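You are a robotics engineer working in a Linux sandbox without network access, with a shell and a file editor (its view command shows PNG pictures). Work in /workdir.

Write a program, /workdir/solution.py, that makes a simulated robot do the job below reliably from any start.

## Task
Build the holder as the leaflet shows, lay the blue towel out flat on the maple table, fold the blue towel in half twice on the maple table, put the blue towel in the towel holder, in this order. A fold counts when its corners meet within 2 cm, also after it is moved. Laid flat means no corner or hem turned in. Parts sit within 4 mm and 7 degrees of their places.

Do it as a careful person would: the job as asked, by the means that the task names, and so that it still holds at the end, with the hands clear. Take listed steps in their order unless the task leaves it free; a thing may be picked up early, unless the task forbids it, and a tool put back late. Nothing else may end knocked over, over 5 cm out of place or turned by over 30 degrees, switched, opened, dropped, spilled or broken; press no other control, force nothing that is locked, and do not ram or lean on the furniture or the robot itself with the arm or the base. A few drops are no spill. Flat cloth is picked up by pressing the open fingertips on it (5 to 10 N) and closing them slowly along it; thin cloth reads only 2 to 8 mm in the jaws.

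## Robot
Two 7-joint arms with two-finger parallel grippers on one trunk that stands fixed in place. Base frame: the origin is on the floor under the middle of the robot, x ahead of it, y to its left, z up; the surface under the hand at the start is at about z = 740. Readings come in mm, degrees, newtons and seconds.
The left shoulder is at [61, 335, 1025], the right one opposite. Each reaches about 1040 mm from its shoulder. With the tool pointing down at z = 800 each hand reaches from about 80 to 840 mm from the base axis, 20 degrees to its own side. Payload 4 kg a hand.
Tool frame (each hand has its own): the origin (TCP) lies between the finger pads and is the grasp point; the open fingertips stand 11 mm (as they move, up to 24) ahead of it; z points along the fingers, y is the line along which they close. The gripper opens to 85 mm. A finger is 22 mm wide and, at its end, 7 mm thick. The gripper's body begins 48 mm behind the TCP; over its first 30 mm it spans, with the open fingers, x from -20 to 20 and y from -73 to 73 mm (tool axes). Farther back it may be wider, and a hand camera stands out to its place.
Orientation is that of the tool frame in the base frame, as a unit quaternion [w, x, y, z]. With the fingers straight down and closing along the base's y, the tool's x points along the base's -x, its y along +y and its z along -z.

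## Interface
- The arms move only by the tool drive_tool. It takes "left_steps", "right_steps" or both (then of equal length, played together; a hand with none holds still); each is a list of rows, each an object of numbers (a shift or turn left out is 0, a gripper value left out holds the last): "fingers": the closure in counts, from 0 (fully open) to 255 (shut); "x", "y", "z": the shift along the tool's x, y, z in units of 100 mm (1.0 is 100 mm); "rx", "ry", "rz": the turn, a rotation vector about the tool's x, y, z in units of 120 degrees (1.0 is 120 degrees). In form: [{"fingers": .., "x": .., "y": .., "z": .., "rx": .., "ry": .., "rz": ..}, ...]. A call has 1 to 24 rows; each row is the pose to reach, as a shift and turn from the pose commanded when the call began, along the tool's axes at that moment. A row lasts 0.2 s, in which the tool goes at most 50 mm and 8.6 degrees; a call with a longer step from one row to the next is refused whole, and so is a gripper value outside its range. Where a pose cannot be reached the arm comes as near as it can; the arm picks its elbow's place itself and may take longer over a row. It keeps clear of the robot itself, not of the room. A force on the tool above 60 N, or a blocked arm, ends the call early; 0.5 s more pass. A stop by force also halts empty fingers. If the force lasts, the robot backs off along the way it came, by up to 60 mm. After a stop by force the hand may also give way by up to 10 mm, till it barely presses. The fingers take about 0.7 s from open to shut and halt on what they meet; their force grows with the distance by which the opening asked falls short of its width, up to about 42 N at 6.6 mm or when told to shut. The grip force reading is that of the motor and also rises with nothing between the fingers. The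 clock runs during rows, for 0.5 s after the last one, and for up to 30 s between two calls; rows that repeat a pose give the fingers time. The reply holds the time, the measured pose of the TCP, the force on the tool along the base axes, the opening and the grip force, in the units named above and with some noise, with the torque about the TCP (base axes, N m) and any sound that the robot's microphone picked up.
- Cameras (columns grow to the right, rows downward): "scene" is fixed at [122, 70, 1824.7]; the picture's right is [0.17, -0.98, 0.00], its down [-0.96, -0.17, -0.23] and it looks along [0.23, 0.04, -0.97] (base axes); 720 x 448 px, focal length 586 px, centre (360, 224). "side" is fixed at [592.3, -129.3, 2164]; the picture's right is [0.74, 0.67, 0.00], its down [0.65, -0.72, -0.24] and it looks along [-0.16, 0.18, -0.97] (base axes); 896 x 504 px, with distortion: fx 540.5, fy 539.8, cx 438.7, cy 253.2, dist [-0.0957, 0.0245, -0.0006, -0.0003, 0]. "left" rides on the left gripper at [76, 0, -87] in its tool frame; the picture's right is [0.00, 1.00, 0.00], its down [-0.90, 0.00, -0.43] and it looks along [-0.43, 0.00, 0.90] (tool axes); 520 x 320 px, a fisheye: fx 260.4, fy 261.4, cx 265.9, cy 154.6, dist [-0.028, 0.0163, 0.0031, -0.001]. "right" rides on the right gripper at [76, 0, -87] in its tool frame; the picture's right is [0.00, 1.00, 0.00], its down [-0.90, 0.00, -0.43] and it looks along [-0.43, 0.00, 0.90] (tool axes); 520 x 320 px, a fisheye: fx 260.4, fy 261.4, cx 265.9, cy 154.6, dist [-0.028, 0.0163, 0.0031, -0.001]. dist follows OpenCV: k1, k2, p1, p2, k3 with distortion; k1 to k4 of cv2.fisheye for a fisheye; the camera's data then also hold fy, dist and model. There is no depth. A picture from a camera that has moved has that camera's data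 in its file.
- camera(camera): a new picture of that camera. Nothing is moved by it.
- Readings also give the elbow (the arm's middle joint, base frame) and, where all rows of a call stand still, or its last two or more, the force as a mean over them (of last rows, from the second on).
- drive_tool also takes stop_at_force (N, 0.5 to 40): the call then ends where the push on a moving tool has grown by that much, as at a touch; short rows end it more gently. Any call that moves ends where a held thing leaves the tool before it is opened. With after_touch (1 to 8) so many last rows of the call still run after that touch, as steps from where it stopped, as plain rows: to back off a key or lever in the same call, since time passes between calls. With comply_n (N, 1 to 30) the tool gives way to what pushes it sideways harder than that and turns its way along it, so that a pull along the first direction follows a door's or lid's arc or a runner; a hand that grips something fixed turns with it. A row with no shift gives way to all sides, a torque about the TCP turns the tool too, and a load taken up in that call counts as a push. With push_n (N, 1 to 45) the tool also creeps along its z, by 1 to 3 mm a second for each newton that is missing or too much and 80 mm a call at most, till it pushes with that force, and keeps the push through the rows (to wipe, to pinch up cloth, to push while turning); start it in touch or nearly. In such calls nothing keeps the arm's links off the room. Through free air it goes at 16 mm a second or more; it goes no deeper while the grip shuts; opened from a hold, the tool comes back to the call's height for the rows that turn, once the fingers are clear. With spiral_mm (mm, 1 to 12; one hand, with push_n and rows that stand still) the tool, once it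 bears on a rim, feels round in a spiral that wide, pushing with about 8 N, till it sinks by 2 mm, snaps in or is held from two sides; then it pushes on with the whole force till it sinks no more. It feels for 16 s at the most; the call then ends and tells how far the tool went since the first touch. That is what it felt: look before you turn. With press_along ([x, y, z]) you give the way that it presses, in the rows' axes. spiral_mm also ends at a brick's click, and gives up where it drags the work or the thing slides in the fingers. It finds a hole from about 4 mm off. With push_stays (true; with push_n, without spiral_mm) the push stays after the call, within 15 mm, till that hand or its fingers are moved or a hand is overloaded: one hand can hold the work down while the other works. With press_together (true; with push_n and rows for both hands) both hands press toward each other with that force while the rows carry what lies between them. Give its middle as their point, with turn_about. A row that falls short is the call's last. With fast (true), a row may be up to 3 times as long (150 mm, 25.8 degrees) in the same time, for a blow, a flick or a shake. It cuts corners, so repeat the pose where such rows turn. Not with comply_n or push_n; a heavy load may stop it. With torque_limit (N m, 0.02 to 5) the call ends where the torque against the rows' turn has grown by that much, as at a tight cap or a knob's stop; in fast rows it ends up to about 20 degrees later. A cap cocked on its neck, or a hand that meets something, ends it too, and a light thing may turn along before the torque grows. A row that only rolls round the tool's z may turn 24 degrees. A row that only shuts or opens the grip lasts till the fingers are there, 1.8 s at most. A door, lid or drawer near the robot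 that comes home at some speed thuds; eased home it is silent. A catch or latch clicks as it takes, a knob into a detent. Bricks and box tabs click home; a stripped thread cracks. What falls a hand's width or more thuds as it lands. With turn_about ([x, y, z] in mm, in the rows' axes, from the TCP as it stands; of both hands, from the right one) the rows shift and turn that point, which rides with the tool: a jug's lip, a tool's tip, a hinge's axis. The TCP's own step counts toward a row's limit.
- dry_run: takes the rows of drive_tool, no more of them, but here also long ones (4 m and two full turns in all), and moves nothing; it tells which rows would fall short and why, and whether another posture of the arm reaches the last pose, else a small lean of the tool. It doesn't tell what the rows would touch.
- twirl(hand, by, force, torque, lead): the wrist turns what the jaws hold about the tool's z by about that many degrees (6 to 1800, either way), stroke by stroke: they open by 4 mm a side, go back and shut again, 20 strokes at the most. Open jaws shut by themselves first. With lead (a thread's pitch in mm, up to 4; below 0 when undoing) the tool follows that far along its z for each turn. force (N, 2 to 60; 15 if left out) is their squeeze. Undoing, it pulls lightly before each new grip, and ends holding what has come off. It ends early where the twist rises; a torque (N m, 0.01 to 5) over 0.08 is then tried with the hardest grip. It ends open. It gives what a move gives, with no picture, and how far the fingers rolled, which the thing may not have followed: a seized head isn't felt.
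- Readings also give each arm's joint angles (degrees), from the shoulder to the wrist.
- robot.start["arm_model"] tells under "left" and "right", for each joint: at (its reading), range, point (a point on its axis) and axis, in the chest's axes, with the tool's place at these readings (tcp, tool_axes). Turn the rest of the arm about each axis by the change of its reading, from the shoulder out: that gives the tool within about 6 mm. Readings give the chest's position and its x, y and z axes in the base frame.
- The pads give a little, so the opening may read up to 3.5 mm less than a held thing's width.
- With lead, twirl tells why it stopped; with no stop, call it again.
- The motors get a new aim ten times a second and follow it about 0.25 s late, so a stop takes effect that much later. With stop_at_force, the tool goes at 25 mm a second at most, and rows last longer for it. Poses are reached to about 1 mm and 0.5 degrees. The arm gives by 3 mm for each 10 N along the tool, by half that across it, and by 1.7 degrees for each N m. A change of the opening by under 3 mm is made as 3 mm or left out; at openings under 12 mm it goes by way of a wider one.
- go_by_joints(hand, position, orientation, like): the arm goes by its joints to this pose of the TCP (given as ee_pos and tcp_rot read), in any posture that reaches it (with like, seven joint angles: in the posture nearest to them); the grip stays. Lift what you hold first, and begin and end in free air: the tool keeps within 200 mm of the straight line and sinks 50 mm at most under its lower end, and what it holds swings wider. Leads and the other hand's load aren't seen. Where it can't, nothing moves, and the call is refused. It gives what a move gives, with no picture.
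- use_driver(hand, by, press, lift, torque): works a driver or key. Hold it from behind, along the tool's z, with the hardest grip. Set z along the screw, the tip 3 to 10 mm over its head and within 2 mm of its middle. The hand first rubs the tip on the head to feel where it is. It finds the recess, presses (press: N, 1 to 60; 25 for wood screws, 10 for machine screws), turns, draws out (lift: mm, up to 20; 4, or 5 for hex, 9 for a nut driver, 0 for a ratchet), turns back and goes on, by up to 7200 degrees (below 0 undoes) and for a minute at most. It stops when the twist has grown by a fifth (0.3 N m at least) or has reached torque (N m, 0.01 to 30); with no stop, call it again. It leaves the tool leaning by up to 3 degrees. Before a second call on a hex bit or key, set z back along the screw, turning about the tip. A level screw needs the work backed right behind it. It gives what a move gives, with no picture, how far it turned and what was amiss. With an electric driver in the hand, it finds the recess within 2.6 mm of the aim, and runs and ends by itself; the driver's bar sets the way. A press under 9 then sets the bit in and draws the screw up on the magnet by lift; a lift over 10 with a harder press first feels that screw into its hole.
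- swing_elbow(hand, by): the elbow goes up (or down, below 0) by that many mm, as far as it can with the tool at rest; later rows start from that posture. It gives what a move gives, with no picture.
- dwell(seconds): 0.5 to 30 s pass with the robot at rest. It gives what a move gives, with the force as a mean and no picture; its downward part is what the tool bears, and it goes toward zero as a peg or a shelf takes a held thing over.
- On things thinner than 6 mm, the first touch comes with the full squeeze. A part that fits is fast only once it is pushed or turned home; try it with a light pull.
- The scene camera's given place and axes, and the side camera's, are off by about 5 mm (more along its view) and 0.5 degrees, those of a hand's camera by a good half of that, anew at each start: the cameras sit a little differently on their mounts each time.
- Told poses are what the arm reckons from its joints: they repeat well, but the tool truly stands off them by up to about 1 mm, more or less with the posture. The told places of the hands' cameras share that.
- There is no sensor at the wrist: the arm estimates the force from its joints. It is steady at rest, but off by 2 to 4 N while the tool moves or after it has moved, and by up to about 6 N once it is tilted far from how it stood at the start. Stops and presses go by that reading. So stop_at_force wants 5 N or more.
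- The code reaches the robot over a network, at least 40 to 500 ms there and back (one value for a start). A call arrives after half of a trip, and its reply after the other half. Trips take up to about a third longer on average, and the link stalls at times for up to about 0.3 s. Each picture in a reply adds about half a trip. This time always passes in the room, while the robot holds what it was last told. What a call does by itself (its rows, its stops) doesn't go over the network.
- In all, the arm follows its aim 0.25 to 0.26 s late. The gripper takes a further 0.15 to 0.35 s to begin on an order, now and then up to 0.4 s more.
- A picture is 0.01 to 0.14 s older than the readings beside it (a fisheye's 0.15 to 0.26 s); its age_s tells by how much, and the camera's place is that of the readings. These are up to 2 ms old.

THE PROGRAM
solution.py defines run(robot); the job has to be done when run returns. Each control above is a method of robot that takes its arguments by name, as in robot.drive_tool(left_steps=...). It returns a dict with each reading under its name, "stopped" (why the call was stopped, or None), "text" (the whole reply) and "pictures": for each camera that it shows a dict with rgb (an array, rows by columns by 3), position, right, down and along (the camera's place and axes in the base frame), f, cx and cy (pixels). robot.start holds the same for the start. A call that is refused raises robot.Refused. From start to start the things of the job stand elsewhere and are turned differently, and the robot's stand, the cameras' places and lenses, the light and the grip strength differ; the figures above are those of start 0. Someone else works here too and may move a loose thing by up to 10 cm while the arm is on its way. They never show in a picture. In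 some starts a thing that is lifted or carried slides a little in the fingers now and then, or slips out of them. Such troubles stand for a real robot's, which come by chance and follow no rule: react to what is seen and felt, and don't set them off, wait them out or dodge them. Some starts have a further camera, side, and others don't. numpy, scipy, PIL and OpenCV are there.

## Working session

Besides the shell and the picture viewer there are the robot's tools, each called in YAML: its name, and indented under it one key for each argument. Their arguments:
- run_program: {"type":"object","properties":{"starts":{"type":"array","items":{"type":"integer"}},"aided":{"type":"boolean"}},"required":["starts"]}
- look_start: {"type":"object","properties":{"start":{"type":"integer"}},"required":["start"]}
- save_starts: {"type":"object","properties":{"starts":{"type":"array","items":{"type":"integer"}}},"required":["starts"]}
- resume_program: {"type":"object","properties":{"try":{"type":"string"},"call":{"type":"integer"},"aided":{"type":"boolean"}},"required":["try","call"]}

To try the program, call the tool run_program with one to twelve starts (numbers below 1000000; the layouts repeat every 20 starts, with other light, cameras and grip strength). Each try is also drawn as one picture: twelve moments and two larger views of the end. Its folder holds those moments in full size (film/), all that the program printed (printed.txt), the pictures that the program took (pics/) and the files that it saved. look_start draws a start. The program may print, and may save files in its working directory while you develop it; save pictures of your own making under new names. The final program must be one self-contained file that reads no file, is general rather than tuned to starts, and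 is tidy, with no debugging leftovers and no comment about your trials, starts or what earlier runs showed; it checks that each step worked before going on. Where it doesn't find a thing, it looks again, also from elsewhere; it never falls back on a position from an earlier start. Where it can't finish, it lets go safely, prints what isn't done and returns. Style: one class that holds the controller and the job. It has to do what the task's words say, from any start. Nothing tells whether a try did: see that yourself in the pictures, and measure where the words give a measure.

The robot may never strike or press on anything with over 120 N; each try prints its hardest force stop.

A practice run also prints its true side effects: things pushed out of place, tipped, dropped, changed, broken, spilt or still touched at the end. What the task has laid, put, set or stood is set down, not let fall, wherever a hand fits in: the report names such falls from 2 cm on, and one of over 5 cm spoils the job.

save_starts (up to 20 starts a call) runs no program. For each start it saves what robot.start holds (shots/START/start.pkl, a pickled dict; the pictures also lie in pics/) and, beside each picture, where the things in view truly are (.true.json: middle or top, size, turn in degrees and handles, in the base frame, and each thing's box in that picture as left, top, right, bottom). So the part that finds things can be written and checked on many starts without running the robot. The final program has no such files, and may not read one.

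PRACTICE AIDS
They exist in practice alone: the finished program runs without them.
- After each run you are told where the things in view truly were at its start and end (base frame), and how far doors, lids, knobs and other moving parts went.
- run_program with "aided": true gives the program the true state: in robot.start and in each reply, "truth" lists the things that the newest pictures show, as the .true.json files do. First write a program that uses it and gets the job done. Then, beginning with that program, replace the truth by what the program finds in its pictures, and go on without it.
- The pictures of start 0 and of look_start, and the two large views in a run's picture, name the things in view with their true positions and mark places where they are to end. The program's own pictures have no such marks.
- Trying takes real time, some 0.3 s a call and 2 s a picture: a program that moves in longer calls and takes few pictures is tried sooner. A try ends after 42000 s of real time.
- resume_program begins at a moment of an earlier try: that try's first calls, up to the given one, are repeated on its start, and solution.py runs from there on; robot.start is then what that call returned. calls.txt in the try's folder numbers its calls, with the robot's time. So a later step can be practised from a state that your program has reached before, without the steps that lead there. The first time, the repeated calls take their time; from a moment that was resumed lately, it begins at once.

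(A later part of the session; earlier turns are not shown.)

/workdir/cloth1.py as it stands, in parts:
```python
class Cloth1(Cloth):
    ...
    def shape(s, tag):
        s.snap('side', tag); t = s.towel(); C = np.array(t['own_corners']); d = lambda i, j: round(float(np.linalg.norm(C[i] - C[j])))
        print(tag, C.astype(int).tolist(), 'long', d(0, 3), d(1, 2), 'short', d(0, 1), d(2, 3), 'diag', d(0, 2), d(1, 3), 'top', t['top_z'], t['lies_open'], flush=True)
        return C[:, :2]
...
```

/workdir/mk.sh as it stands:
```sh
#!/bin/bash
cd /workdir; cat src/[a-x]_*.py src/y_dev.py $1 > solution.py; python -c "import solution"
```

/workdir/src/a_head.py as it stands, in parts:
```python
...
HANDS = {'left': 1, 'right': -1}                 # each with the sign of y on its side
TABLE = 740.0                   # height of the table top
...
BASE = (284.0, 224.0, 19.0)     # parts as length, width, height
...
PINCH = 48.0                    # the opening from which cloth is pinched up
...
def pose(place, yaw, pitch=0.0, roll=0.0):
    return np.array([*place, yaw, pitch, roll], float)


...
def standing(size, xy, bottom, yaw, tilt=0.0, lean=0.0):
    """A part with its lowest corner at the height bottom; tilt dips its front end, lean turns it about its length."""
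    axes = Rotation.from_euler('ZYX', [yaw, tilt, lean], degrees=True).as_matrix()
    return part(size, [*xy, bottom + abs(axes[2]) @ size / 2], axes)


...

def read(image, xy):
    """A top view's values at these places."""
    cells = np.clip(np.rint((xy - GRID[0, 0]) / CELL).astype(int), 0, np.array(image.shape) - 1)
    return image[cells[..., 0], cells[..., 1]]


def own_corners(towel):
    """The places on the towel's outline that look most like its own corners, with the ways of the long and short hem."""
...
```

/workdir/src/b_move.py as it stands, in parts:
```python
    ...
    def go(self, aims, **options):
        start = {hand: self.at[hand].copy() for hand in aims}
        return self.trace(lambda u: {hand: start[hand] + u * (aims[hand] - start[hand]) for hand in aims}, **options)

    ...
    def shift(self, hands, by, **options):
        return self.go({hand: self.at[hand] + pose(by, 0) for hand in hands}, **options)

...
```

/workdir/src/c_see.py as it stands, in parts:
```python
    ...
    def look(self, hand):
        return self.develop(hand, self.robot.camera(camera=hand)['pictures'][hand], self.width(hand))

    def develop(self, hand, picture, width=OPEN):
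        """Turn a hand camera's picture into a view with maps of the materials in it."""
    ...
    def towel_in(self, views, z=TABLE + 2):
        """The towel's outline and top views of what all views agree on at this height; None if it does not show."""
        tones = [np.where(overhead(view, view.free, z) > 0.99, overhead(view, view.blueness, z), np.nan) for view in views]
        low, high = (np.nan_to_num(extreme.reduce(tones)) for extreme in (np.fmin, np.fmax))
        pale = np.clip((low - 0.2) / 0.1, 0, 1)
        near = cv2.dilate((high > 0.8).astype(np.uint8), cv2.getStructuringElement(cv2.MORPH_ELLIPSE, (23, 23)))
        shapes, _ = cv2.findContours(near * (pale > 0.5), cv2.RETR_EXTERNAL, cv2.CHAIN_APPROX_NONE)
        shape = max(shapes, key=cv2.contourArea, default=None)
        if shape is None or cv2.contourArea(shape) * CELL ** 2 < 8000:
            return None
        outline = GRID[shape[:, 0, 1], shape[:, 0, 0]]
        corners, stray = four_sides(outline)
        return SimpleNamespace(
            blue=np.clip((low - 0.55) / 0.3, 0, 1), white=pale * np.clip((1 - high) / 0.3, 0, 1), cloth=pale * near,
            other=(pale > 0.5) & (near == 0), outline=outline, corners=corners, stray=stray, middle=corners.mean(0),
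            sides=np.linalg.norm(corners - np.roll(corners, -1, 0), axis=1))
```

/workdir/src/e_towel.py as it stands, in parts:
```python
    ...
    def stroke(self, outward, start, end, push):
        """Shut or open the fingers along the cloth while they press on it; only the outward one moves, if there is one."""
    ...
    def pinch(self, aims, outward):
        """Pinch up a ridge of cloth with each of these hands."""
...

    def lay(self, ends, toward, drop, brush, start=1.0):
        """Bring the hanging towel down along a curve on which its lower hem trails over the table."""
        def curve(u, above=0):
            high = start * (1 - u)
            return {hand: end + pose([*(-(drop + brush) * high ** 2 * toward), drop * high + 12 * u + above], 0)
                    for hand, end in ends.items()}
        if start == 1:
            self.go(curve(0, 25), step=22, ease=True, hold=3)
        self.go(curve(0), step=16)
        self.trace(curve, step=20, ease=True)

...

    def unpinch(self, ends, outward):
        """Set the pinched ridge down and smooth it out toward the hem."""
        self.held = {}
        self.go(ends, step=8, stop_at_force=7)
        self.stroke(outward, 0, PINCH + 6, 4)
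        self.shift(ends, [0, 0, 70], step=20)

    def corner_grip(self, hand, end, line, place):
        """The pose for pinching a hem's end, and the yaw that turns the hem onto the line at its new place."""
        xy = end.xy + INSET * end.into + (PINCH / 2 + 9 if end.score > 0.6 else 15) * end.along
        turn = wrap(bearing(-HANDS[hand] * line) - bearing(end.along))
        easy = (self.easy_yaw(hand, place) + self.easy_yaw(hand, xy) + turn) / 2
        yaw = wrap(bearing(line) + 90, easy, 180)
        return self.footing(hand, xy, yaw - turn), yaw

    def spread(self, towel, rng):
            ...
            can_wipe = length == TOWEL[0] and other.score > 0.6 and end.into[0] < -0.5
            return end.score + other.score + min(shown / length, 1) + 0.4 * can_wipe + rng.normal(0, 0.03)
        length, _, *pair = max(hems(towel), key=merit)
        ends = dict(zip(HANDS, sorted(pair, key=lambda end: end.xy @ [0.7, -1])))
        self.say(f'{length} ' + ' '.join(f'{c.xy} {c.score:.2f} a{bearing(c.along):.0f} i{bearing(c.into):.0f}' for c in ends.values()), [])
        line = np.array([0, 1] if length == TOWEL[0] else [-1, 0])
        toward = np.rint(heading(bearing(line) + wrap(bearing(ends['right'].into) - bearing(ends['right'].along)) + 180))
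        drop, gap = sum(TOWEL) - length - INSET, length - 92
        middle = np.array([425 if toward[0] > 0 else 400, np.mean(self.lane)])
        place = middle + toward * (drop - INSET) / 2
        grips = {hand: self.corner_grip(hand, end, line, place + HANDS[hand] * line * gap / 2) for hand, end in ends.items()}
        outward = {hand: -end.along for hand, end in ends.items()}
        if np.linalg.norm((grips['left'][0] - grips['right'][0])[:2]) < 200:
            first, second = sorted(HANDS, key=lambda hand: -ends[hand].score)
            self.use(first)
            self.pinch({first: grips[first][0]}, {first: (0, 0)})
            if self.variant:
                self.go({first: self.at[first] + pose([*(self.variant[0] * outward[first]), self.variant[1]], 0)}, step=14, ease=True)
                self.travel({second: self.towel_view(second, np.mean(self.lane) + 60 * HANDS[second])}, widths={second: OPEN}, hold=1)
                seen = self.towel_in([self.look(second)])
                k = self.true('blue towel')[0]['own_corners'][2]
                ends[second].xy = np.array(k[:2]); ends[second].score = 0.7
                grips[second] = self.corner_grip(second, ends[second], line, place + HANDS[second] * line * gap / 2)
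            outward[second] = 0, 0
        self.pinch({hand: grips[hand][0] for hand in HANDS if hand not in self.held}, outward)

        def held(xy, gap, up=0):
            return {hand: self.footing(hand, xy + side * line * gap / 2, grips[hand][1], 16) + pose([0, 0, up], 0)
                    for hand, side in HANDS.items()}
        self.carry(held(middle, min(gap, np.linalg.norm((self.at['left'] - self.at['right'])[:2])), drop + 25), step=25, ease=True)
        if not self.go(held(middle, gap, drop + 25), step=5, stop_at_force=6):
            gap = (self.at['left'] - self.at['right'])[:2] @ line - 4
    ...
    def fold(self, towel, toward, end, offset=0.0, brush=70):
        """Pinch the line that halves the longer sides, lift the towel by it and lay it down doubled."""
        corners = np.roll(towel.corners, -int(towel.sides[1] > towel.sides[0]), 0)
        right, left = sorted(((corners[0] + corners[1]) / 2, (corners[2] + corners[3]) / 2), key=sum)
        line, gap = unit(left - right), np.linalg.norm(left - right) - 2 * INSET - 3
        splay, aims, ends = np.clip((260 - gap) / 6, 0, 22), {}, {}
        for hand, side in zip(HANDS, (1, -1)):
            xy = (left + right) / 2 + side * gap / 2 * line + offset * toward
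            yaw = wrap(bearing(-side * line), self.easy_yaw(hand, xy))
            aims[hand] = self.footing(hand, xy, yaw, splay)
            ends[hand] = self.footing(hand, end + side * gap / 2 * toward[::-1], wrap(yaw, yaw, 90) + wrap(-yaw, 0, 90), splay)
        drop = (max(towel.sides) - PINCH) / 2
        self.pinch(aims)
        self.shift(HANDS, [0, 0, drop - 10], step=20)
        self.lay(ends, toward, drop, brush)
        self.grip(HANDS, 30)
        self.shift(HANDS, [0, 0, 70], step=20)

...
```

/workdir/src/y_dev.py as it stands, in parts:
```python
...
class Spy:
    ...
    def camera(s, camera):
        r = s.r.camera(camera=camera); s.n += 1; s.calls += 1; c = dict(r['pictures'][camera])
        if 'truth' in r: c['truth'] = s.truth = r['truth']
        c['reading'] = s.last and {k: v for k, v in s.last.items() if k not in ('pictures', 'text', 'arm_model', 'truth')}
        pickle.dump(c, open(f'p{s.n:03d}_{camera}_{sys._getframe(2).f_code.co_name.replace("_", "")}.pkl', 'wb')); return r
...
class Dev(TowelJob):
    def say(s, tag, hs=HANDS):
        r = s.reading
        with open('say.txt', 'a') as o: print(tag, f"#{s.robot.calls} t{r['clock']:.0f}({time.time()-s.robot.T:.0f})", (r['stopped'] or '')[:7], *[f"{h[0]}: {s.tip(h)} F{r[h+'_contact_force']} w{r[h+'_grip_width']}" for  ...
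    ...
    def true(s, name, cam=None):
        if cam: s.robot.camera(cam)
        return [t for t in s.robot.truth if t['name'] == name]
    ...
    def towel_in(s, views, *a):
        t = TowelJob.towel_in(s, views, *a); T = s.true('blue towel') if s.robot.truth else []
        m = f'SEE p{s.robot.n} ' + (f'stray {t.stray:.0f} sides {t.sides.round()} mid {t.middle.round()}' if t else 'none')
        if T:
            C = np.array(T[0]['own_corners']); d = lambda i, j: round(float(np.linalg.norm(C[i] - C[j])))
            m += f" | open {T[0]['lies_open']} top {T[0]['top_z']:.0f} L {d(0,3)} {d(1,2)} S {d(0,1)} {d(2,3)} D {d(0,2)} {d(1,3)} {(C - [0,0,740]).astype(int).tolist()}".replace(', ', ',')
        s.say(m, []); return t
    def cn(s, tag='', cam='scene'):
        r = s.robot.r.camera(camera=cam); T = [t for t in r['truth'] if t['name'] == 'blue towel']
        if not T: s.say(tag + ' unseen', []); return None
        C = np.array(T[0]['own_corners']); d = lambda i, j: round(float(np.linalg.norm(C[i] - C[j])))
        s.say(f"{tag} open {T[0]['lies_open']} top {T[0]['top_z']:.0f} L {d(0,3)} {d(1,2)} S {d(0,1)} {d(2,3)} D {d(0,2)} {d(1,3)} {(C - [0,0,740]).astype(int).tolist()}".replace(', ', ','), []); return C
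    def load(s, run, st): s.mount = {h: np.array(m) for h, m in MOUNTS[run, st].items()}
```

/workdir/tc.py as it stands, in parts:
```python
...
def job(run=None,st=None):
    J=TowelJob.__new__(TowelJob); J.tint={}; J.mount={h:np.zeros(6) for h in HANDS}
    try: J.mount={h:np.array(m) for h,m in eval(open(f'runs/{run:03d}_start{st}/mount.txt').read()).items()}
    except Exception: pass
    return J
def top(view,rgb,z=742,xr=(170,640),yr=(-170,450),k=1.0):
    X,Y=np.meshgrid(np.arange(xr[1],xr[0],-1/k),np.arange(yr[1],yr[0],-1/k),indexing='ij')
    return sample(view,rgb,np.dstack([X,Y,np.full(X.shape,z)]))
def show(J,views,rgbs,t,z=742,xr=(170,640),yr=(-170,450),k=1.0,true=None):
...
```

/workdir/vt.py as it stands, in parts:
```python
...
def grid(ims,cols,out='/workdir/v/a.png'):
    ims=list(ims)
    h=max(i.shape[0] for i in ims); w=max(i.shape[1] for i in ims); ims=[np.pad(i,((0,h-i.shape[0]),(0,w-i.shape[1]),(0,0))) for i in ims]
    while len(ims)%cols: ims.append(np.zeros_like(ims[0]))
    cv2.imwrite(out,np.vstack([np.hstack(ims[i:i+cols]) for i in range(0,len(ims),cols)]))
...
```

View /workdir/v/a.png

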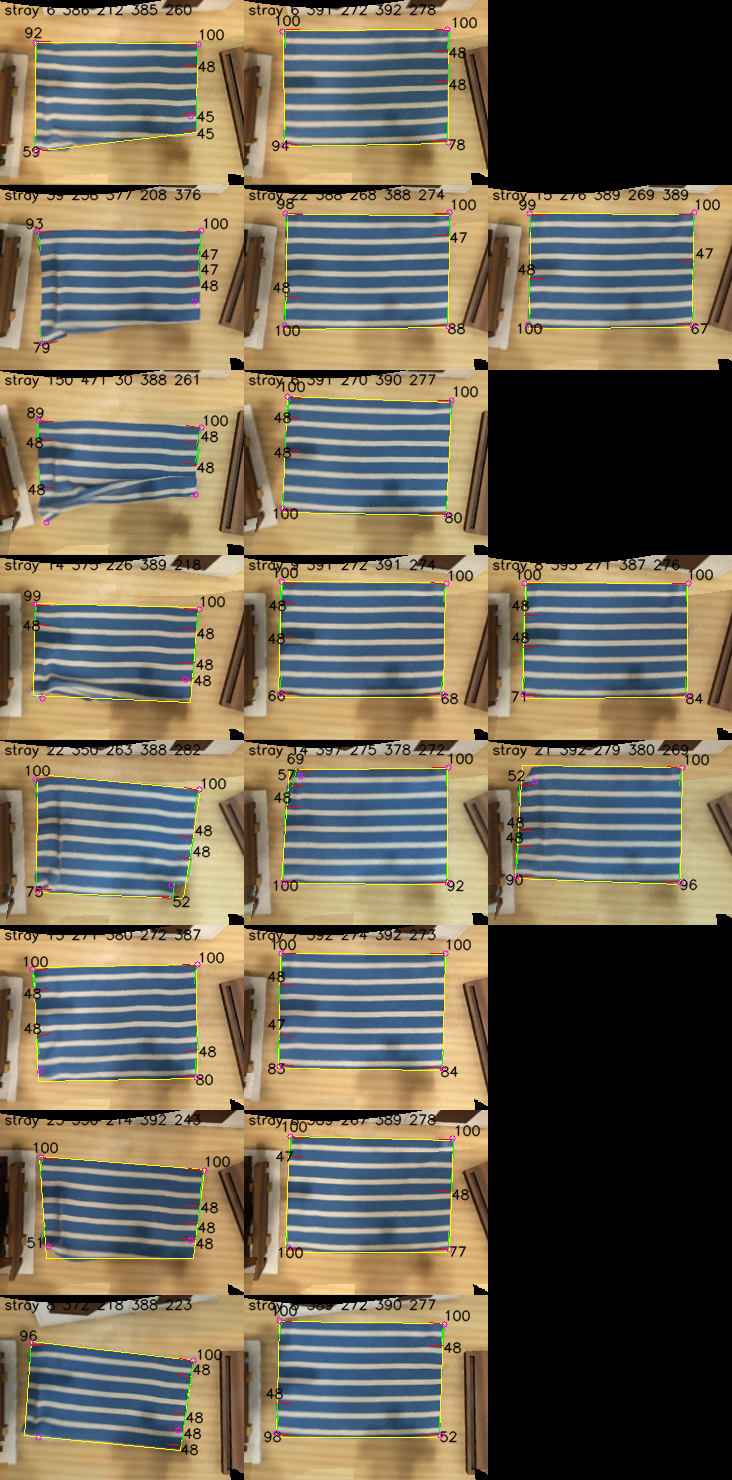

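```bash
cd /workdir && cat > t14.py <<'E'
from tc import *
ims=[]
for run,st,i in eval(sys.argv[1]):
    J=job(run,int(st)); fs=sorted(glob.glob(f'runs/{run:03d}_start{st}/p*.pkl'))
    for h in HANDS:
        f=[f for f in fs if h in f][0]; J.develop(h,pickle.load(open(f,'rb')))
    fs=[f for f in fs if 'seetowel' in f][2*i:2*i+2]
    cs=[pickle.load(open(f,'rb')) for f in fs]; vs=[J.develop(h,c) for h,c in zip(HANDS,cs)]; t=J.towel_in(vs)
    T=[x for x in cs[1].get('truth',[]) if x['name']=='blue towel']; y=t.middle[1]; k=float(sys.argv[2]) if len(sys.argv)>2 else 1.1
    im=show(J,vs,[c['rgb'] for c in cs],t,k=k,yr=(y-240,y+240),xr=(230,640),true=T[0]['own_corners'] if T else None)
    for p in t.outline: im[np.clip(int((640-p[0])*k),0,im.shape[0]-1),np.clip(int((y+240-p[1])*k),0,im.shape[1]-1)]=(0,0,255)
    ims.append(im[:int(408*k),:int(478*k)])
grid(ims,min(len(ims),3))
E
python t14.py "[(42,104,1),(42,104,2),(42,101,2),(42,101,3),(42,107,2),(42,103,2)]" 1.0; grep "^SEE" runs/042_start104/say.txt | sed 's/.*| //; s/#.*//'; grep -n "stopped\|sound\|thud" runs/042_start107/log.txt | cut -c1-200 | head
```

```text
open 0.27 top 811 L 96 171 S 103 196 D 272 68 [[458,46,1],[402,133,1],[352,297,1],[470,141,1]] 
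open 0.24 top 904 L 153 134 S 104 182 D 214 154 [[459,46,1],[402,133,1],[443,259,19],[483,122,132]] 
open 0.92 top 766 L 393 319 S 239 265 D 455 412 [[513,-18,1],[284,49,1],[273,368,2],[538,374,1]] 
open 0.99 top 756 L 352 391 S 274 256 D 479 431 [[566,-27,1],[292,-25,1],[292,366,4],[545,324,1]] 
open 0.97 top 753 L 354 390 S 273 230 D 472 422 [[566,-4,1],[293,1,1],[307,391,4],[533,348,5]] 
607:stopped in row 3 (right hand): the force on the tool changed by as much as was asked; the commanded pose now lies on the row's line, as far along as the tool got
1196:stopped in row 2 (left hand): the force on the tool changed by as much as was asked; the commanded pose now lies on the row's line, as far along as the tool got
```

View /workdir/v/a.png

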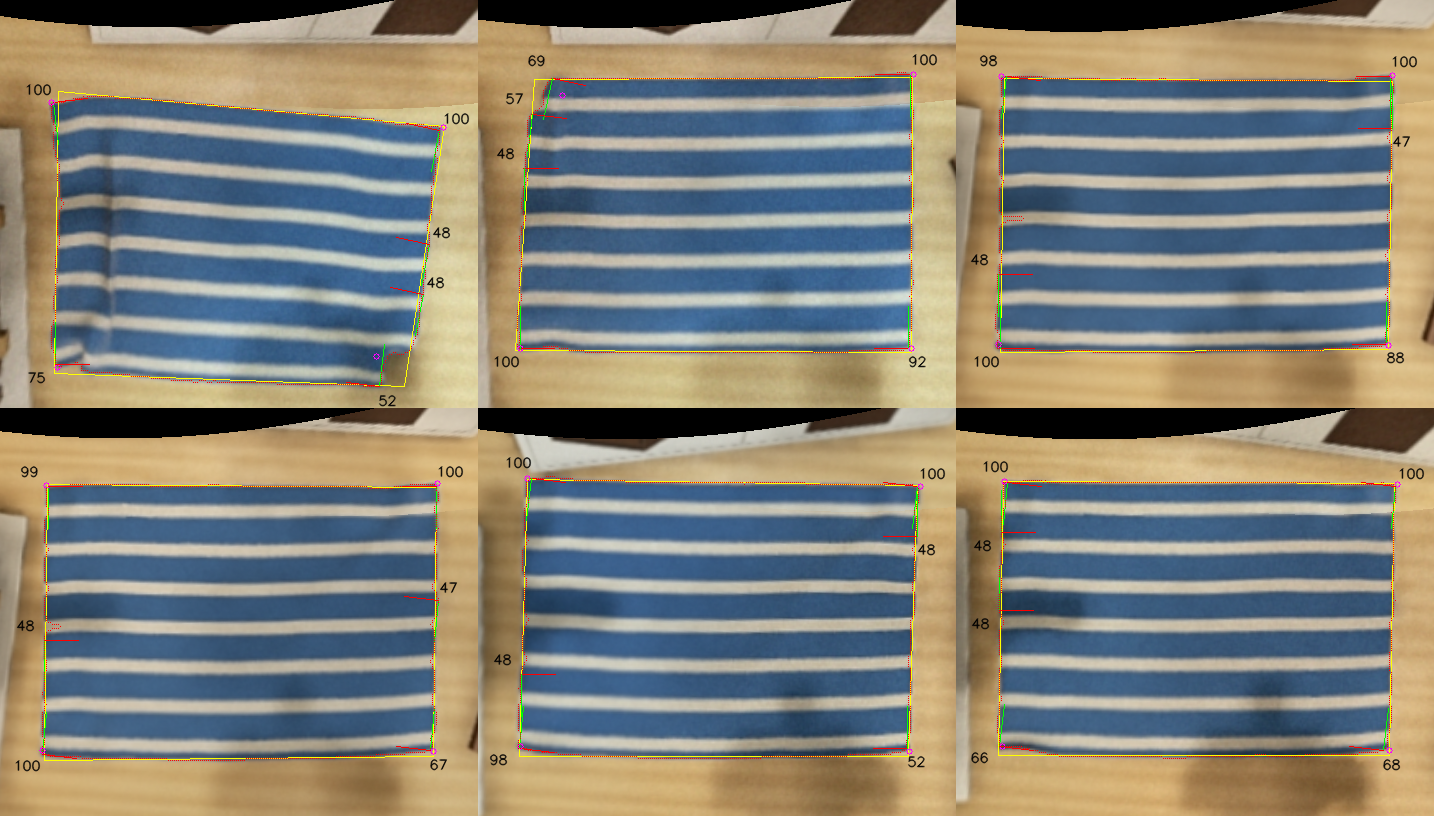

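```bash
cd /workdir && for s in 100 101 102 103 104 105 106 107; do grep "^pinched" runs/042_start$s/say.txt | sed -n 3p | sed 's/ F\[[^]]*\]//g'; done; grep -n "^390\|^gap\|^SEE" runs/042_start104/say.txt | sed 's/ stray.*#/ #/' | cut -c1-110; grep "^#" runs/042_start104/log.txt | sed -n 50,80p | cut -c1-40 | tr '\n' ';'; sed -n 60,66p runs/042_start104/calls.txt
```

```text
pinched #66 t133(538)  l: [519.1 307.  787.1] w2.4 r: [514.   37.3 786.8] w2.4
pinched #66 t147(570)  l: [511.3 307.8 786.6] w2.4 r: [511.8  35.  788. ] w2.4
pinched #63 t150(586)  l: [495.7 302.7 787.2] w2.8 r: [493.5  33.1 786.4] w2.4
pinched #63 t134(535)  l: [499.5 305.4 787.6] w2.3 r: [493.7  30.9 788.6] w2.3
pinched #66 t136(546)  l: [532.3 314.  788.8] w2.8 r: [509.8  44.2 786.6] w2.4
pinched #64 t149(583)  l: [517.4 301.7 787.1] w2.9 r: [527.9  29.8 787.2] w2.3
pinched #61 t127(516)  l: [500.  318.2 787. ] w2.8 r: [482.   50.  785.9] w2.8
pinched #64 t142(566)  l: [499.2 304.7 788.3] w2.8 r: [471.5  32.2 785.9] w2.5
2:SEE p12 #26 t48(91) 
6:SEE p13 #36 t72(218) 
8:gap 178 #46 t94(368)  l: [ 311.8  170.1 1145.6] F[2.0, -1.2, -0.6] w2.4 r: [ 488.4  169.2 1145.7] F[-2.1, 2.
9:SEE p15 #60 t124(504) 
11:390.0 [538. 372.] 1.00 a-84 i-174 [510. -14.] 1.00 a78 i168 #60 t124(504) 
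13:gap 298 #68 t140(574)  l: [ 425.6  318.6 1022.6] F[0.4, -2.5, 0.9] w2.8 r: [ 426.1   19.9 1022.6] F[-0.7, 2
14:SEE p17 #84 t169(764) 
16:390.0 [562. 334.] 0.69 a-102 i168 [566. -24.] 1.00 a90 i180 #84 t169(765) 
18:gap 266 #92 t185(862) stopped l: [ 424.7  305.3 1022.8] F[0.9, -3.7, 0.0] w3.2 r: [ 425.6   35.7 1022.7] F[
19:SEE p19 #108 t214(1051) 
#65 play {'push_n': 7} clock: 133.8;#66 play {} clock: 135.6;#67 play {} clock: 138.8;#68 play {'stop_at_force': 6} clock: 140;#69 play {} clock: 143.5;#70 play {} clock: 146.1;#71 play {} clock: 148.7;#72 play {} clock: 150.5;#73 play {} clock: 153.2;#74 play {} clock: 155.6;#75 play {'stop_at_force': 7} clock: 157;#76 play {'push_n': 4} clock: 158.3;#77 play {'push_n': 4} clock: 160.5;#78 play {} clock: 161.9;#79 play {} clock: 163.3;#80 play {} clock: 165.5;#81 play {} clock: 166.9;#82 play {} clock: 168.7;#85 play {} clock: 171.3;#86 play {} clock: 172.5;#87 play {'stop_at_force': 9} clock: 175;#88 play {'push_n': 7} clock: 176.2;#89 play {'push_n': 7} clock: 178.4;#90 play {} clock: 180.0;#91 play {} clock: 183.4;#92 play {'stop_at_force': 6} clock: 185;#93 play {} clock: 188.7;#94 play {} clock: 191.5;#95 play {} clock: 193.3;#96 play {} clock: 195.1;#97 play {} clock: 197.9;60 124.5 s camera
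61 126.7 s drive_tool
62 128.0 s drive_tool
63 130.4 s drive_tool
64 131.6 s drive_tool
65 133.8 s drive_tool
66 135.6 s drive_tool
```

```bash
cd /workdir && cat > e30.py <<'E'
def run(robot):
    J = Dev(Spy(robot)); J.cn('start'); J.say('at'); J.look('left')
    ends = {h: J.at[h] * [1, 1, 0, 1, 1, 1] + pose([0, 0, 740], 0) for h in HANDS}
    J.go(ends, step=8, stop_at_force=7); J.cn('down'); J.say('at')
    out = {'left': (0, 1), 'right': (0, -1)}
    for a, b in ((0, 18), (18, 36), (36, 54)):
        J.stroke(out, a, b, 4); J.cn(f'w{b}'); J.look('left')
    J.shift(HANDS, [0, 0, 70], step=20); J.cn('end'); J.look('left')
    print(open('say.txt').read())
E
./mk.sh e30.py
```

```text
(no output)
```

resume_program:
  try: "042_start104"
  call: 74
  aided: true

```text
start 104: the program ran to its end; ended at 172 s after 19 calls; force stops 0; side effects: none; picture: runs/043_start104/film.png
truly, at the start (base frame, mm): towel holder middle [399.0, -226.0, 749.0], turned -64.0 degrees; side slat middle [366.0, 507.0, 782.0], turned -88.0 degrees; side slat middle [367.0, 467.0, 782.0], turned -88.0 degrees; cross slat middle [369.0, 428.0, 786.0], turned -88.0 degrees; blue towel middle [382.0, 136.0, 761.0], its own corners [[458.0, 46.0, 741.0], [402.0, 133.0, 741.0], [352.0, 297.0, 741.0], [470.0, 141.0, 741.0]], 27% lying open; maple table top [585.0, 120.0, 740.0], turned -90.0 degrees; towel holder top [383.0, -234.0, 759.0], turned -64.0 degrees; slat board middle [367.0, 467.0, 754.0], turned -88.0 degrees; towel holder leaflet middle [693.0, 121.0, 873.0], turned -90.0 degrees
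truly, at the end (base frame, mm): towel holder middle [399.0, -226.0, 749.0], turned -64.0 degrees; side slat middle [366.0, 507.0, 782.0], turned -88.0 degrees; side slat middle [367.0, 467.0, 782.0], turned -88.0 degrees; cross slat middle [369.0, 428.0, 786.0], turned -88.0 degrees; blue towel middle [425.0, 169.0, 741.0], its own corners [[566.0, -26.0, 741.0], [293.0, -24.0, 741.0], [292.0, 367.0, 744.0], [546.0, 327.0, 741.0]], 99% lying open; maple table top [585.0, 120.0, 740.0], turned -90.0 degrees; towel holder top [383.0, -234.0, 759.0], turned -64.0 degrees; towel holder leaflet middle [693.0, 121.0, 873.0], turned -90.0 degrees; slat board middle [367.0, 467.0, 754.0], turned -88.0 degrees; faucet base middle [906.0, 135.0, 798.0], turned -91.0 degrees; filter base middle [909.0, 545.0, 772.0], turned -91.0 degrees
start open 0.93 top 768 L 302 392 S 273 273 D 446 432 [[565,16,1],[295,-23,1],[292,369,4],[560,318,0]] #0 t156(2) 
at #0 t156(2)  l: [548.3 319.  753.3] F[0.9, -1.9, 7.3] w2.8 r: [548.   20.8 751.9] F[0.5, 3.2, 0.4] w2.4
down open 0.93 top 760 L 304 392 S 275 260 D 452 420 [[568,11,1],[295,-23,1],[292,369,4],[546,314,0]] #2 t157(21) stopped
at #2 t157(21) stopped l: [547.7 319.2 742.7] F[0.0, 0.2, 3.5] w2.8 r: [548.2  21.1 744. ] F[-2.2, 0.6, 0.9] w2.4
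w18 open 0.95 top 758 L 323 392 S 271 260 D 465 421 [[566,-7,1],[295,-23,1],[292,369,4],[546,315,0]] #4 t162(61) 
w36 open 0.96 top 758 L 342 392 S 272 260 D 481 422 [[566,-26,1],[294,-23,1],[292,369,4],[546,315,0]] #7 t166(94) 
w54 open 0.98 top 757 L 345 391 S 272 259 D 481 423 [[565,-29,1],[293,-24,1],[292,367,4],[546,315,0]] #10 t170(127) 
end open 0.99 top 754 L 354 391 S 273 257 D 479 433 [[566,-26,1],[293,-24,1],[292,367,4],[546,327,1]] #12 t172(139)
```

```bash
cd /workdir && python - <<'E'
s=open('src/e_towel.py').read()
s=s.replace("""pose([*(-(drop + brush) * high ** 2 * toward), drop * high + 12 * u + above], 0)""","""pose([*(-(drop + brush) * high ** 1.6 * toward), drop * high + low * u + above], 0)""")
s=s.replace("def lay(self, ends, toward, drop, brush, start=1.0):","def lay(self, ends, toward, drop, brush, start=1.0, low=22):")
a=s.index('    def unpinch('); b=s.index('    def corner_grip(')
s=s[:a]+'''    def unpinch(self, ends, outward):
        """Set the pinched ridge down inward, so that the flap beyond it lies outward, and smooth it out."""
        self.held = {}
        self.go({hand: end + pose([*(-15 * outward[hand]), 3], 0) for hand, end in ends.items()}, step=6)
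        self.stroke({hand: 1.5 * way for hand, way in outward.items()}, 0, PINCH + 6, 4)
        self.shift(ends, [0, 0, 70], step=20)

'''+s[b:]
a=s.index("            if self.variant:"); b=s.index("            outward[second] = 0, 0")
s=s[:a]+s[b:]
s=s.replace("middle = np.array([425 if toward[0] > 0 else 400, np.mean(self.lane)])","middle = np.array([400, np.mean(self.lane)])")
open('src/e_towel.py','w').write(s)
E
cat > e30.py <<'E'
def run(robot):
    J = Dev(Spy(robot)); J.cn('start')
    ends = {h: J.at[h] * [0, 1, 0, 1, 1, 1] + pose([535, 0, 740], 0) for h in HANDS}
    J.lay(ends, np.array([1, 0]), 258, 50, 0.47); J.cn('laid'); J.say('at')
    J.unpinch(ends, {'left': np.array([0, 1]), 'right': np.array([0, -1])}); J.cn('end')
    print(open('say.txt').read())
E
./mk.sh e30.py
```

```text
(no output)
```

resume_program:
  try: "042_start104"
  call: 72
  aided: true

```text
start 104: the program ran to its end; ended at 162 s after 9 calls; force stops 0; side effects: none; picture: runs/044_start104/film.png
truly, at the start (base frame, mm): towel holder middle [399.0, -226.0, 749.0], turned -64.0 degrees; side slat middle [366.0, 507.0, 782.0], turned -88.0 degrees; side slat middle [367.0, 467.0, 782.0], turned -88.0 degrees; cross slat middle [369.0, 428.0, 786.0], turned -88.0 degrees; blue towel middle [382.0, 136.0, 761.0], its own corners [[458.0, 46.0, 741.0], [402.0, 133.0, 741.0], [352.0, 297.0, 741.0], [470.0, 141.0, 741.0]], 27% lying open; maple table top [585.0, 120.0, 740.0], turned -90.0 degrees; towel holder top [383.0, -234.0, 759.0], turned -64.0 degrees; slat board middle [367.0, 467.0, 754.0], turned -88.0 degrees; towel holder leaflet middle [693.0, 121.0, 873.0], turned -90.0 degrees
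truly, at the end (base frame, mm): towel holder middle [399.0, -226.0, 749.0], turned -64.0 degrees; side slat middle [366.0, 507.0, 782.0], turned -88.0 degrees; side slat middle [367.0, 467.0, 782.0], turned -88.0 degrees; cross slat middle [369.0, 428.0, 786.0], turned -88.0 degrees; blue towel middle [413.0, 169.0, 741.0], its own corners [[551.0, -28.0, 741.0], [279.0, -23.0, 741.0], [279.0, 367.0, 744.0], [549.0, 363.0, 741.0]], 100% lying open; maple table top [585.0, 120.0, 740.0], turned -90.0 degrees; towel holder top [383.0, -234.0, 759.0], turned -64.0 degrees; towel holder leaflet middle [693.0, 121.0, 873.0], turned -90.0 degrees; slat board middle [367.0, 467.0, 754.0], turned -88.0 degrees; faucet base middle [906.0, 135.0, 798.0], turned -91.0 degrees; filter base middle [909.0, 545.0, 772.0], turned -91.0 degrees
start open 0.56 top 876 L 303 382 S 219 237 D 426 392 [[347,16,108],[195,-12,-47],[173,369,-56],[343,319,102]] #0 t150(2) 
laid open 0.91 top 779 L 301 393 S 274 272 D 447 431 [[553,17,10],[282,-22,1],[280,371,4],[547,318,4]] #2 t156(47) 
at #2 t156(47)  l: [534.1 318.7 761.6] F[1.7, -2.3, 1.9] w2.8 r: [535.4  21.3 762.2] F[-0.5, 2.5, -0.1] w2.4
end open 1.0 top 748 L 391 390 S 272 270 D 480 471 [[551,-28,1],[279,-23,1],[279,367,4],[549,363,1]] #6 t162(89)
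```

```bash
cd /workdir && python - <<'E'
s=open('src/c_see.py').read()
s=s.replace("""        shapes, _ = cv2.findContours(near * (pale > 0.5), cv2.RETR_EXTERNAL, cv2.CHAIN_APPROX_NONE)
""","""        cloth = near * (low > np.maximum(0.25, 0.45 * cv2.dilate(low, disc(5))))
        cloth = cv2.morphologyEx(cloth, cv2.MORPH_CLOSE, disc(11))
        shapes, _ = cv2.findContours(cloth, cv2.RETR_EXTERNAL, cv2.CHAIN_APPROX_NONE)
""").replace("cv2.getStructuringElement(cv2.MORPH_ELLIPSE, (23, 23))","disc(23)").replace("cloth=pale * near,","cloth=cloth,")
open('src/c_see.py','w').write(s)
s=open('src/a_head.py').read()
s=s.replace('''def read(image, xy):''','''def disc(cells):
    return cv2.getStructuringElement(cv2.MORPH_ELLIPSE, (cells, cells))


def read(image, xy):''')
open('src/a_head.py','w').write(s)
s=open('src/e_towel.py').read()
s=s.replace("""        self.pinch(aims)
        self.shift(HANDS, [0, 0, drop - 10], step=20)
        self.lay(ends, toward, drop, brush)
""","""        self.pinch(aims, dict.fromkeys(HANDS, (0, 0)))
        self.shift(HANDS, [0, 0, drop - 25], step=20)
        self.cn('hung')
        self.lay(ends, toward, drop, brush, low=8)
        self.cn('laid')
""")
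open('src/e_towel.py','w').write(s)
s=open('src/y_dev.py').read()
s=s.replace("""    def load(s, run, st): s.mount = {h: np.array(m) for h, m in MOUNTS[run, st].items()}""","""    def load(s, mounts):
        s.mount = {h: np.array(m) for h, m in mounts.items()}; s.robot.truth = s.robot.r.camera(camera='scene')['truth']
        B = [t for t in s.true('towel holder') if 'centre' in t][0]; s.base = standing(BASE, B['centre'][:2], TABLE, B['yaw'] + 90)""")
open('src/y_dev.py','w').write(s)
E
cat > t15.py <<'E'
from tc import *
run=int(sys.argv[1])
for st in sys.argv[2:]:
    J=job(run,int(st)); fs=sorted(glob.glob(f'runs/{run:03d}_start{st}/p*.pkl'))
    for h in HANDS:
        f=[f for f in fs if h in f][0]; J.develop(h,pickle.load(open(f,'rb')))
    fs=[f for f in fs if 'seetowel' in f]
    for a,b in zip(fs[::2],fs[1::2]):
        cs=[pickle.load(open(f,'rb')) for f in (a,b)]; t=J.towel_in([J.develop(h,c) for h,c in zip(HANDS,cs)]); T=[x for x in cs[1]['truth'] if x['name']=='blue towel'][0]; C=np.array(T['own_corners'])[:,:2]
        oc=own_corners(t)
        sc=[max([c.score for c in oc if np.linalg.norm(c.xy-p)<9],default=0) for p in C]
        print(st,T['lies_open'],f'stray {t.stray:.0f}',t.sides.round().astype(int),' '.join(f'{x:.2f}' for x in sc),[(min(t.corners,key=lambda q:np.linalg.norm(q-p))-p).round().astype(int).tolist() for p in C] if T['lies_open']>0.95 else '')
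E
python t15.py 42 100 101 102 103 104 105 106 107; python t15.py 34 22 8
```

```text
100 0.27 stray 33 [159 228 108 217] 0.59 0.00 0.00 1.00 
100 0.84 stray 5 [210 384 256 384] 1.00 0.00 0.60 0.62 
100 1.0 stray 7 [270 389 274 389] 1.00 0.87 1.00 0.94 [[-2, -1], [-4, 2], [-2, -2], [-1, -4]]
101 0.27 stray 35 [158 206 124 230] 0.51 0.00 0.00 0.89 
101 0.83 stray 75 [304 208 402 263] 1.00 0.00 0.79 0.67 
101 0.99 stray 5 [267 388 272 389] 1.00 0.91 1.00 0.98 [[-6, 1], [-4, 0], [-7, -1], [-4, -2]]
101 0.98 stray 6 [267 388 273 388] 1.00 0.89 1.00 0.99 [[-6, 1], [-4, 1], [-8, -2], [-1, -2]]
102 0.27 stray 33 [160 229 112 217] 0.56 0.00 0.00 1.00 
102 0.68 stray 150 [ 31 387 257 467] 1.00 0.69 0.00 0.91 
102 0.99 stray 7 [269 388 274 390] 1.00 0.99 1.00 1.00 [[-7, 2], [-4, -1], [-9, -2], [-1, -1]]
103 0.27 stray 32 [162 232 108 217] 0.58 0.00 0.00 1.00 
103 0.79 stray 11 [224 386 215 373] 1.00 0.00 0.00 0.75 
103 0.97 stray 8 [269 390 271 389] 1.00 0.74 0.74 1.00 [[-1, 4], [-5, 1], [-8, 3], [-2, 0]]
103 0.98 stray 7 [268 384 273 393] 1.00 0.96 0.93 1.00 [[-3, 4], [-4, -1], [-7, 3], [0, -2]]
104 0.27 stray 36 [157 232 107 221] 0.55 0.00 0.00 1.00 
104 0.92 stray 23 [261 386 280 348] 1.00 0.00 0.81 0.98 
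104 0.99 stray 15 [273 378 269 395] 1.00 0.99 1.00 0.00 [[-5, 1], [-3, 0], [-1, 4], [14, 28]]
104 0.97 stray 14 [414 276 369 269] 1.00 1.00 0.00 0.00 [[-3, 2], [-6, 1], [-3, 25], [35, 19]]
105 0.27 stray 35 [160 223 111 222] 0.64 0.00 0.00 1.00 
105 0.96 stray 14 [378 268 385 268] 1.00 0.80 0.00 1.00 [[0, 4], [-1, -3], [-27, 4], [1, -3]]
105 1.0 stray 6 [271 391 269 390] 1.00 0.99 0.82 0.98 [[-6, 1], [-2, 0], [-4, 1], [-4, 0]]
106 0.27 stray 32 [158 213 120 224] 0.55 0.00 0.00 1.00 
106 0.78 stray 28 [215 408 237 367] 1.00 0.00 0.00 0.00 
106 0.98 stray 9 [264 387 274 388] 1.00 0.77 0.86 1.00 [[-7, 1], [-6, 1], [-10, 6], [0, 0]]
107 0.27 stray 34 [160 226 110 222] 0.60 0.00 0.00 1.00 
107 0.78 stray 21 [213 382 220 379] 1.00 0.00 0.00 0.88 
107 0.98 stray 11 [261 388 291 386] 1.00 0.57 0.94 0.00 [[-9, 4], [-5, 2], [-10, -1], [13, -2]]
22 0.27 stray 35 [160 238 105 219] 0.61 0.00 0.00 1.00 
22 0.85 stray 20 [393 194 372 285] 0.00 0.70 0.99 1.00 
22 1.0 stray 15 [277 389 261 392] 1.00 0.00 0.54 1.00 [[0, 5], [-16, -16], [4, -1], [-3, -3]]
22 0.96 stray 14 [251 389 279 394] 0.00 0.00 0.92 1.00 [[-10, -10], [-15, -15], [1, -2], [5, -4]]
22 0.98 stray 13 [274 390 256 395] 0.72 0.00 0.00 1.00 [[3, -1], [-15, -15], [3, 4], [-4, -3]]
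8 0.27 stray 36 [160 229 109 223] 0.53 0.00 0.00 1.00 
8 0.83 stray 14 [364 192 383 283] 0.00 0.00 0.97 0.88 
8 0.82 stray 10 [195 395 251 392] 1.00 0.00 0.00 1.00 
8 0.97 stray 14 [394 267 388 263] 1.00 0.58 0.99 0.89 [[-9, 0], [-2, -5], [-3, 1], [-15, 0]]
8 0.96 stray 22 [251 389 268 394] 0.70 0.00 1.00 1.00 [[-22, -3], [-2, -5], [-3, 1], [-11, 1]]
```

```bash
cd /workdir && python - <<'E'
s=open('src/c_see.py').read()
a=s.index("        near = cv2.dilate((high"); b=s.index("        shape = max(shapes")
s=s[:a]+'''        near = cv2.dilate((high > 0.8).astype(np.uint8), disc(13))
        other = cv2.morphologyEx(((pale > 0.5) & (low < 0.7)).astype(np.uint8), cv2.MORPH_OPEN, disc(11))
        cloth = near * (low > np.maximum(0.25, 0.4 * cv2.dilate(low, disc(5)))) * (cv2.dilate(other, disc(3)) == 0)
        cloth = cv2.morphologyEx(cloth, cv2.MORPH_CLOSE, disc(11))
        shapes, _ = cv2.findContours(cloth, cv2.RETR_EXTERNAL, cv2.CHAIN_APPROX_NONE)
'''+s[b:]
s=s.replace("other=(pale > 0.5) & (near == 0),","other=(pale > 0.5) & (cv2.dilate(near, disc(11)) == 0),")
open('src/c_see.py','w').write(s)
E
python t15.py 42 100 101 102 103 104 105 106 107 | cut -c1-62;  python t15.py 34 22 8 | cut -c1-62
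```

```text
100 0.27 stray 44 [159 129 241 176] 0.59 0.00 0.00 1.00 
100 0.84 stray 27 [206 384 257 385] 1.00 0.00 0.60 0.62 
100 1.0 stray 22 [244 390 278 391] 1.00 0.87 0.94 0.99 [[-1, -
101 0.27 stray 34 [160 226 113 221] 0.62 0.00 0.00 0.90 
101 0.83 stray 37 [371 206 382 250] 1.00 0.00 0.00 0.94 
101 0.99 stray 14 [243 390 281 392] 1.00 0.00 1.00 0.98 [[-6, 
101 0.98 stray 13 [391 237 390 281] 1.00 0.00 1.00 0.99 [[-5, 
102 0.27 stray 43 [148 209 121 230] 0.67 0.00 0.00 1.00 
102 0.68 stray 48 [366 147 389 206] 1.00 0.00 0.00 0.91 
102 0.99 stray 17 [239 391 282 389] 1.00 0.00 1.00 1.00 [[-7, 
103 0.27 stray 36 [161 232 110 223] 0.64 0.00 0.00 1.00 
103 0.79 stray 32 [219 387 211 374] 1.00 0.00 0.00 0.99 
103 0.97 stray 18 [261 393 275 385] 1.00 0.00 0.00 1.00 [[-1, 
103 0.98 stray 20 [262 388 276 389] 1.00 0.00 0.00 0.99 [[-3, 
104 0.27 stray 35 [159 222 115 225] 0.58 0.00 0.00 1.00 
104 0.92 stray 38 [248 388 272 347] 1.00 0.00 0.00 1.00 
104 0.99 stray 14 [271 378 267 396] 1.00 0.00 1.00 0.00 [[-4, 
104 0.97 stray 30 [282 380 256 391] 1.00 1.00 0.96 0.00 [[1, 1
105 0.27 stray 32 [162 215 120 224] 0.64 0.00 0.00 1.00 
105 0.96 stray 14 [378 269 386 269] 1.00 0.80 0.00 1.00 [[0, 3
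105 1.0 stray 18 [264 391 275 391] 1.00 0.99 0.00 0.98 [[-5, 1
106 0.27 stray 34 [159 232 111 220] 0.55 0.00 0.00 1.00 
106 0.78 stray 30 [213 390 235 349] 1.00 0.00 0.00 1.00 
106 0.98 stray 22 [261 390 278 383] 1.00 0.77 1.00 1.00 [[-7, 
107 0.27 stray 32 [161 214 121 227] 0.61 0.00 0.00 1.00 
107 0.78 stray 9 [215 388 222 371] 1.00 0.00 0.00 0.88 
107 0.98 stray 18 [262 391 270 383] 1.00 0.00 0.00 1.00 [[-1, 
22 0.27 stray 36 [160 222 115 230] 0.61 0.00 0.00 1.00 
22 0.85 stray 40 [387 188 371 288] 0.00 0.00 0.99 1.00 
22 1.0 stray 20 [278 390 254 393] 1.00 0.00 0.54 0.85 [[1, 5],
22 0.96 stray 13 [252 389 281 395] 0.42 0.00 1.00 1.00 [[-10, 
22 0.98 stray 14 [274 391 258 396] 1.00 0.00 0.00 1.00 [[3, -1
8 0.27 stray 36 [160 214 121 229] 0.58 0.00 0.00 1.00 
8 0.83 stray 18 [366 187 384 284] 0.00 0.00 0.96 0.88 
8 0.82 stray 25 [198 397 245 391] 1.00 0.00 0.00 1.00 
8 0.97 stray 31 [396 259 388 257] 1.00 0.00 1.00 1.00 [[-8, 0]
8 0.96 stray 30 [396 240 391 267] 0.95 0.00 1.00 1.00 [[-21, -
```

```bash
cd /workdir && cat > t16.py <<'E'
from tc import *
ims=[]
for run,st,i in eval(sys.argv[1]):
    J=job(run,int(st)); fs=sorted(glob.glob(f'runs/{run:03d}_start{st}/p*.pkl'))
    for h in HANDS:
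        f=[f for f in fs if h in f][0]; J.develop(h,pickle.load(open(f,'rb')))
    fs=[f for f in fs if 'seetowel' in f][2*i:2*i+2]
    cs=[pickle.load(open(f,'rb')) for f in fs]; vs=[J.develop(h,c) for h,c in zip(HANDS,cs)]; t=J.towel_in(vs); y=t.middle[1]
    for v in vs:
        b=top(v,v.blueness*v.free,742,(230,640),(y-240,y+260),0.8)
        ims.append(cv2.applyColorMap(np.clip((b+0.2)*160,0,255).astype(np.uint8),cv2.COLORMAP_JET)[:326,:398])
grid(ims,4)
E
python t16.py "[(42,103,2),(42,101,2),(42,106,1),(42,107,2)]"
```

```text
(no output)
```

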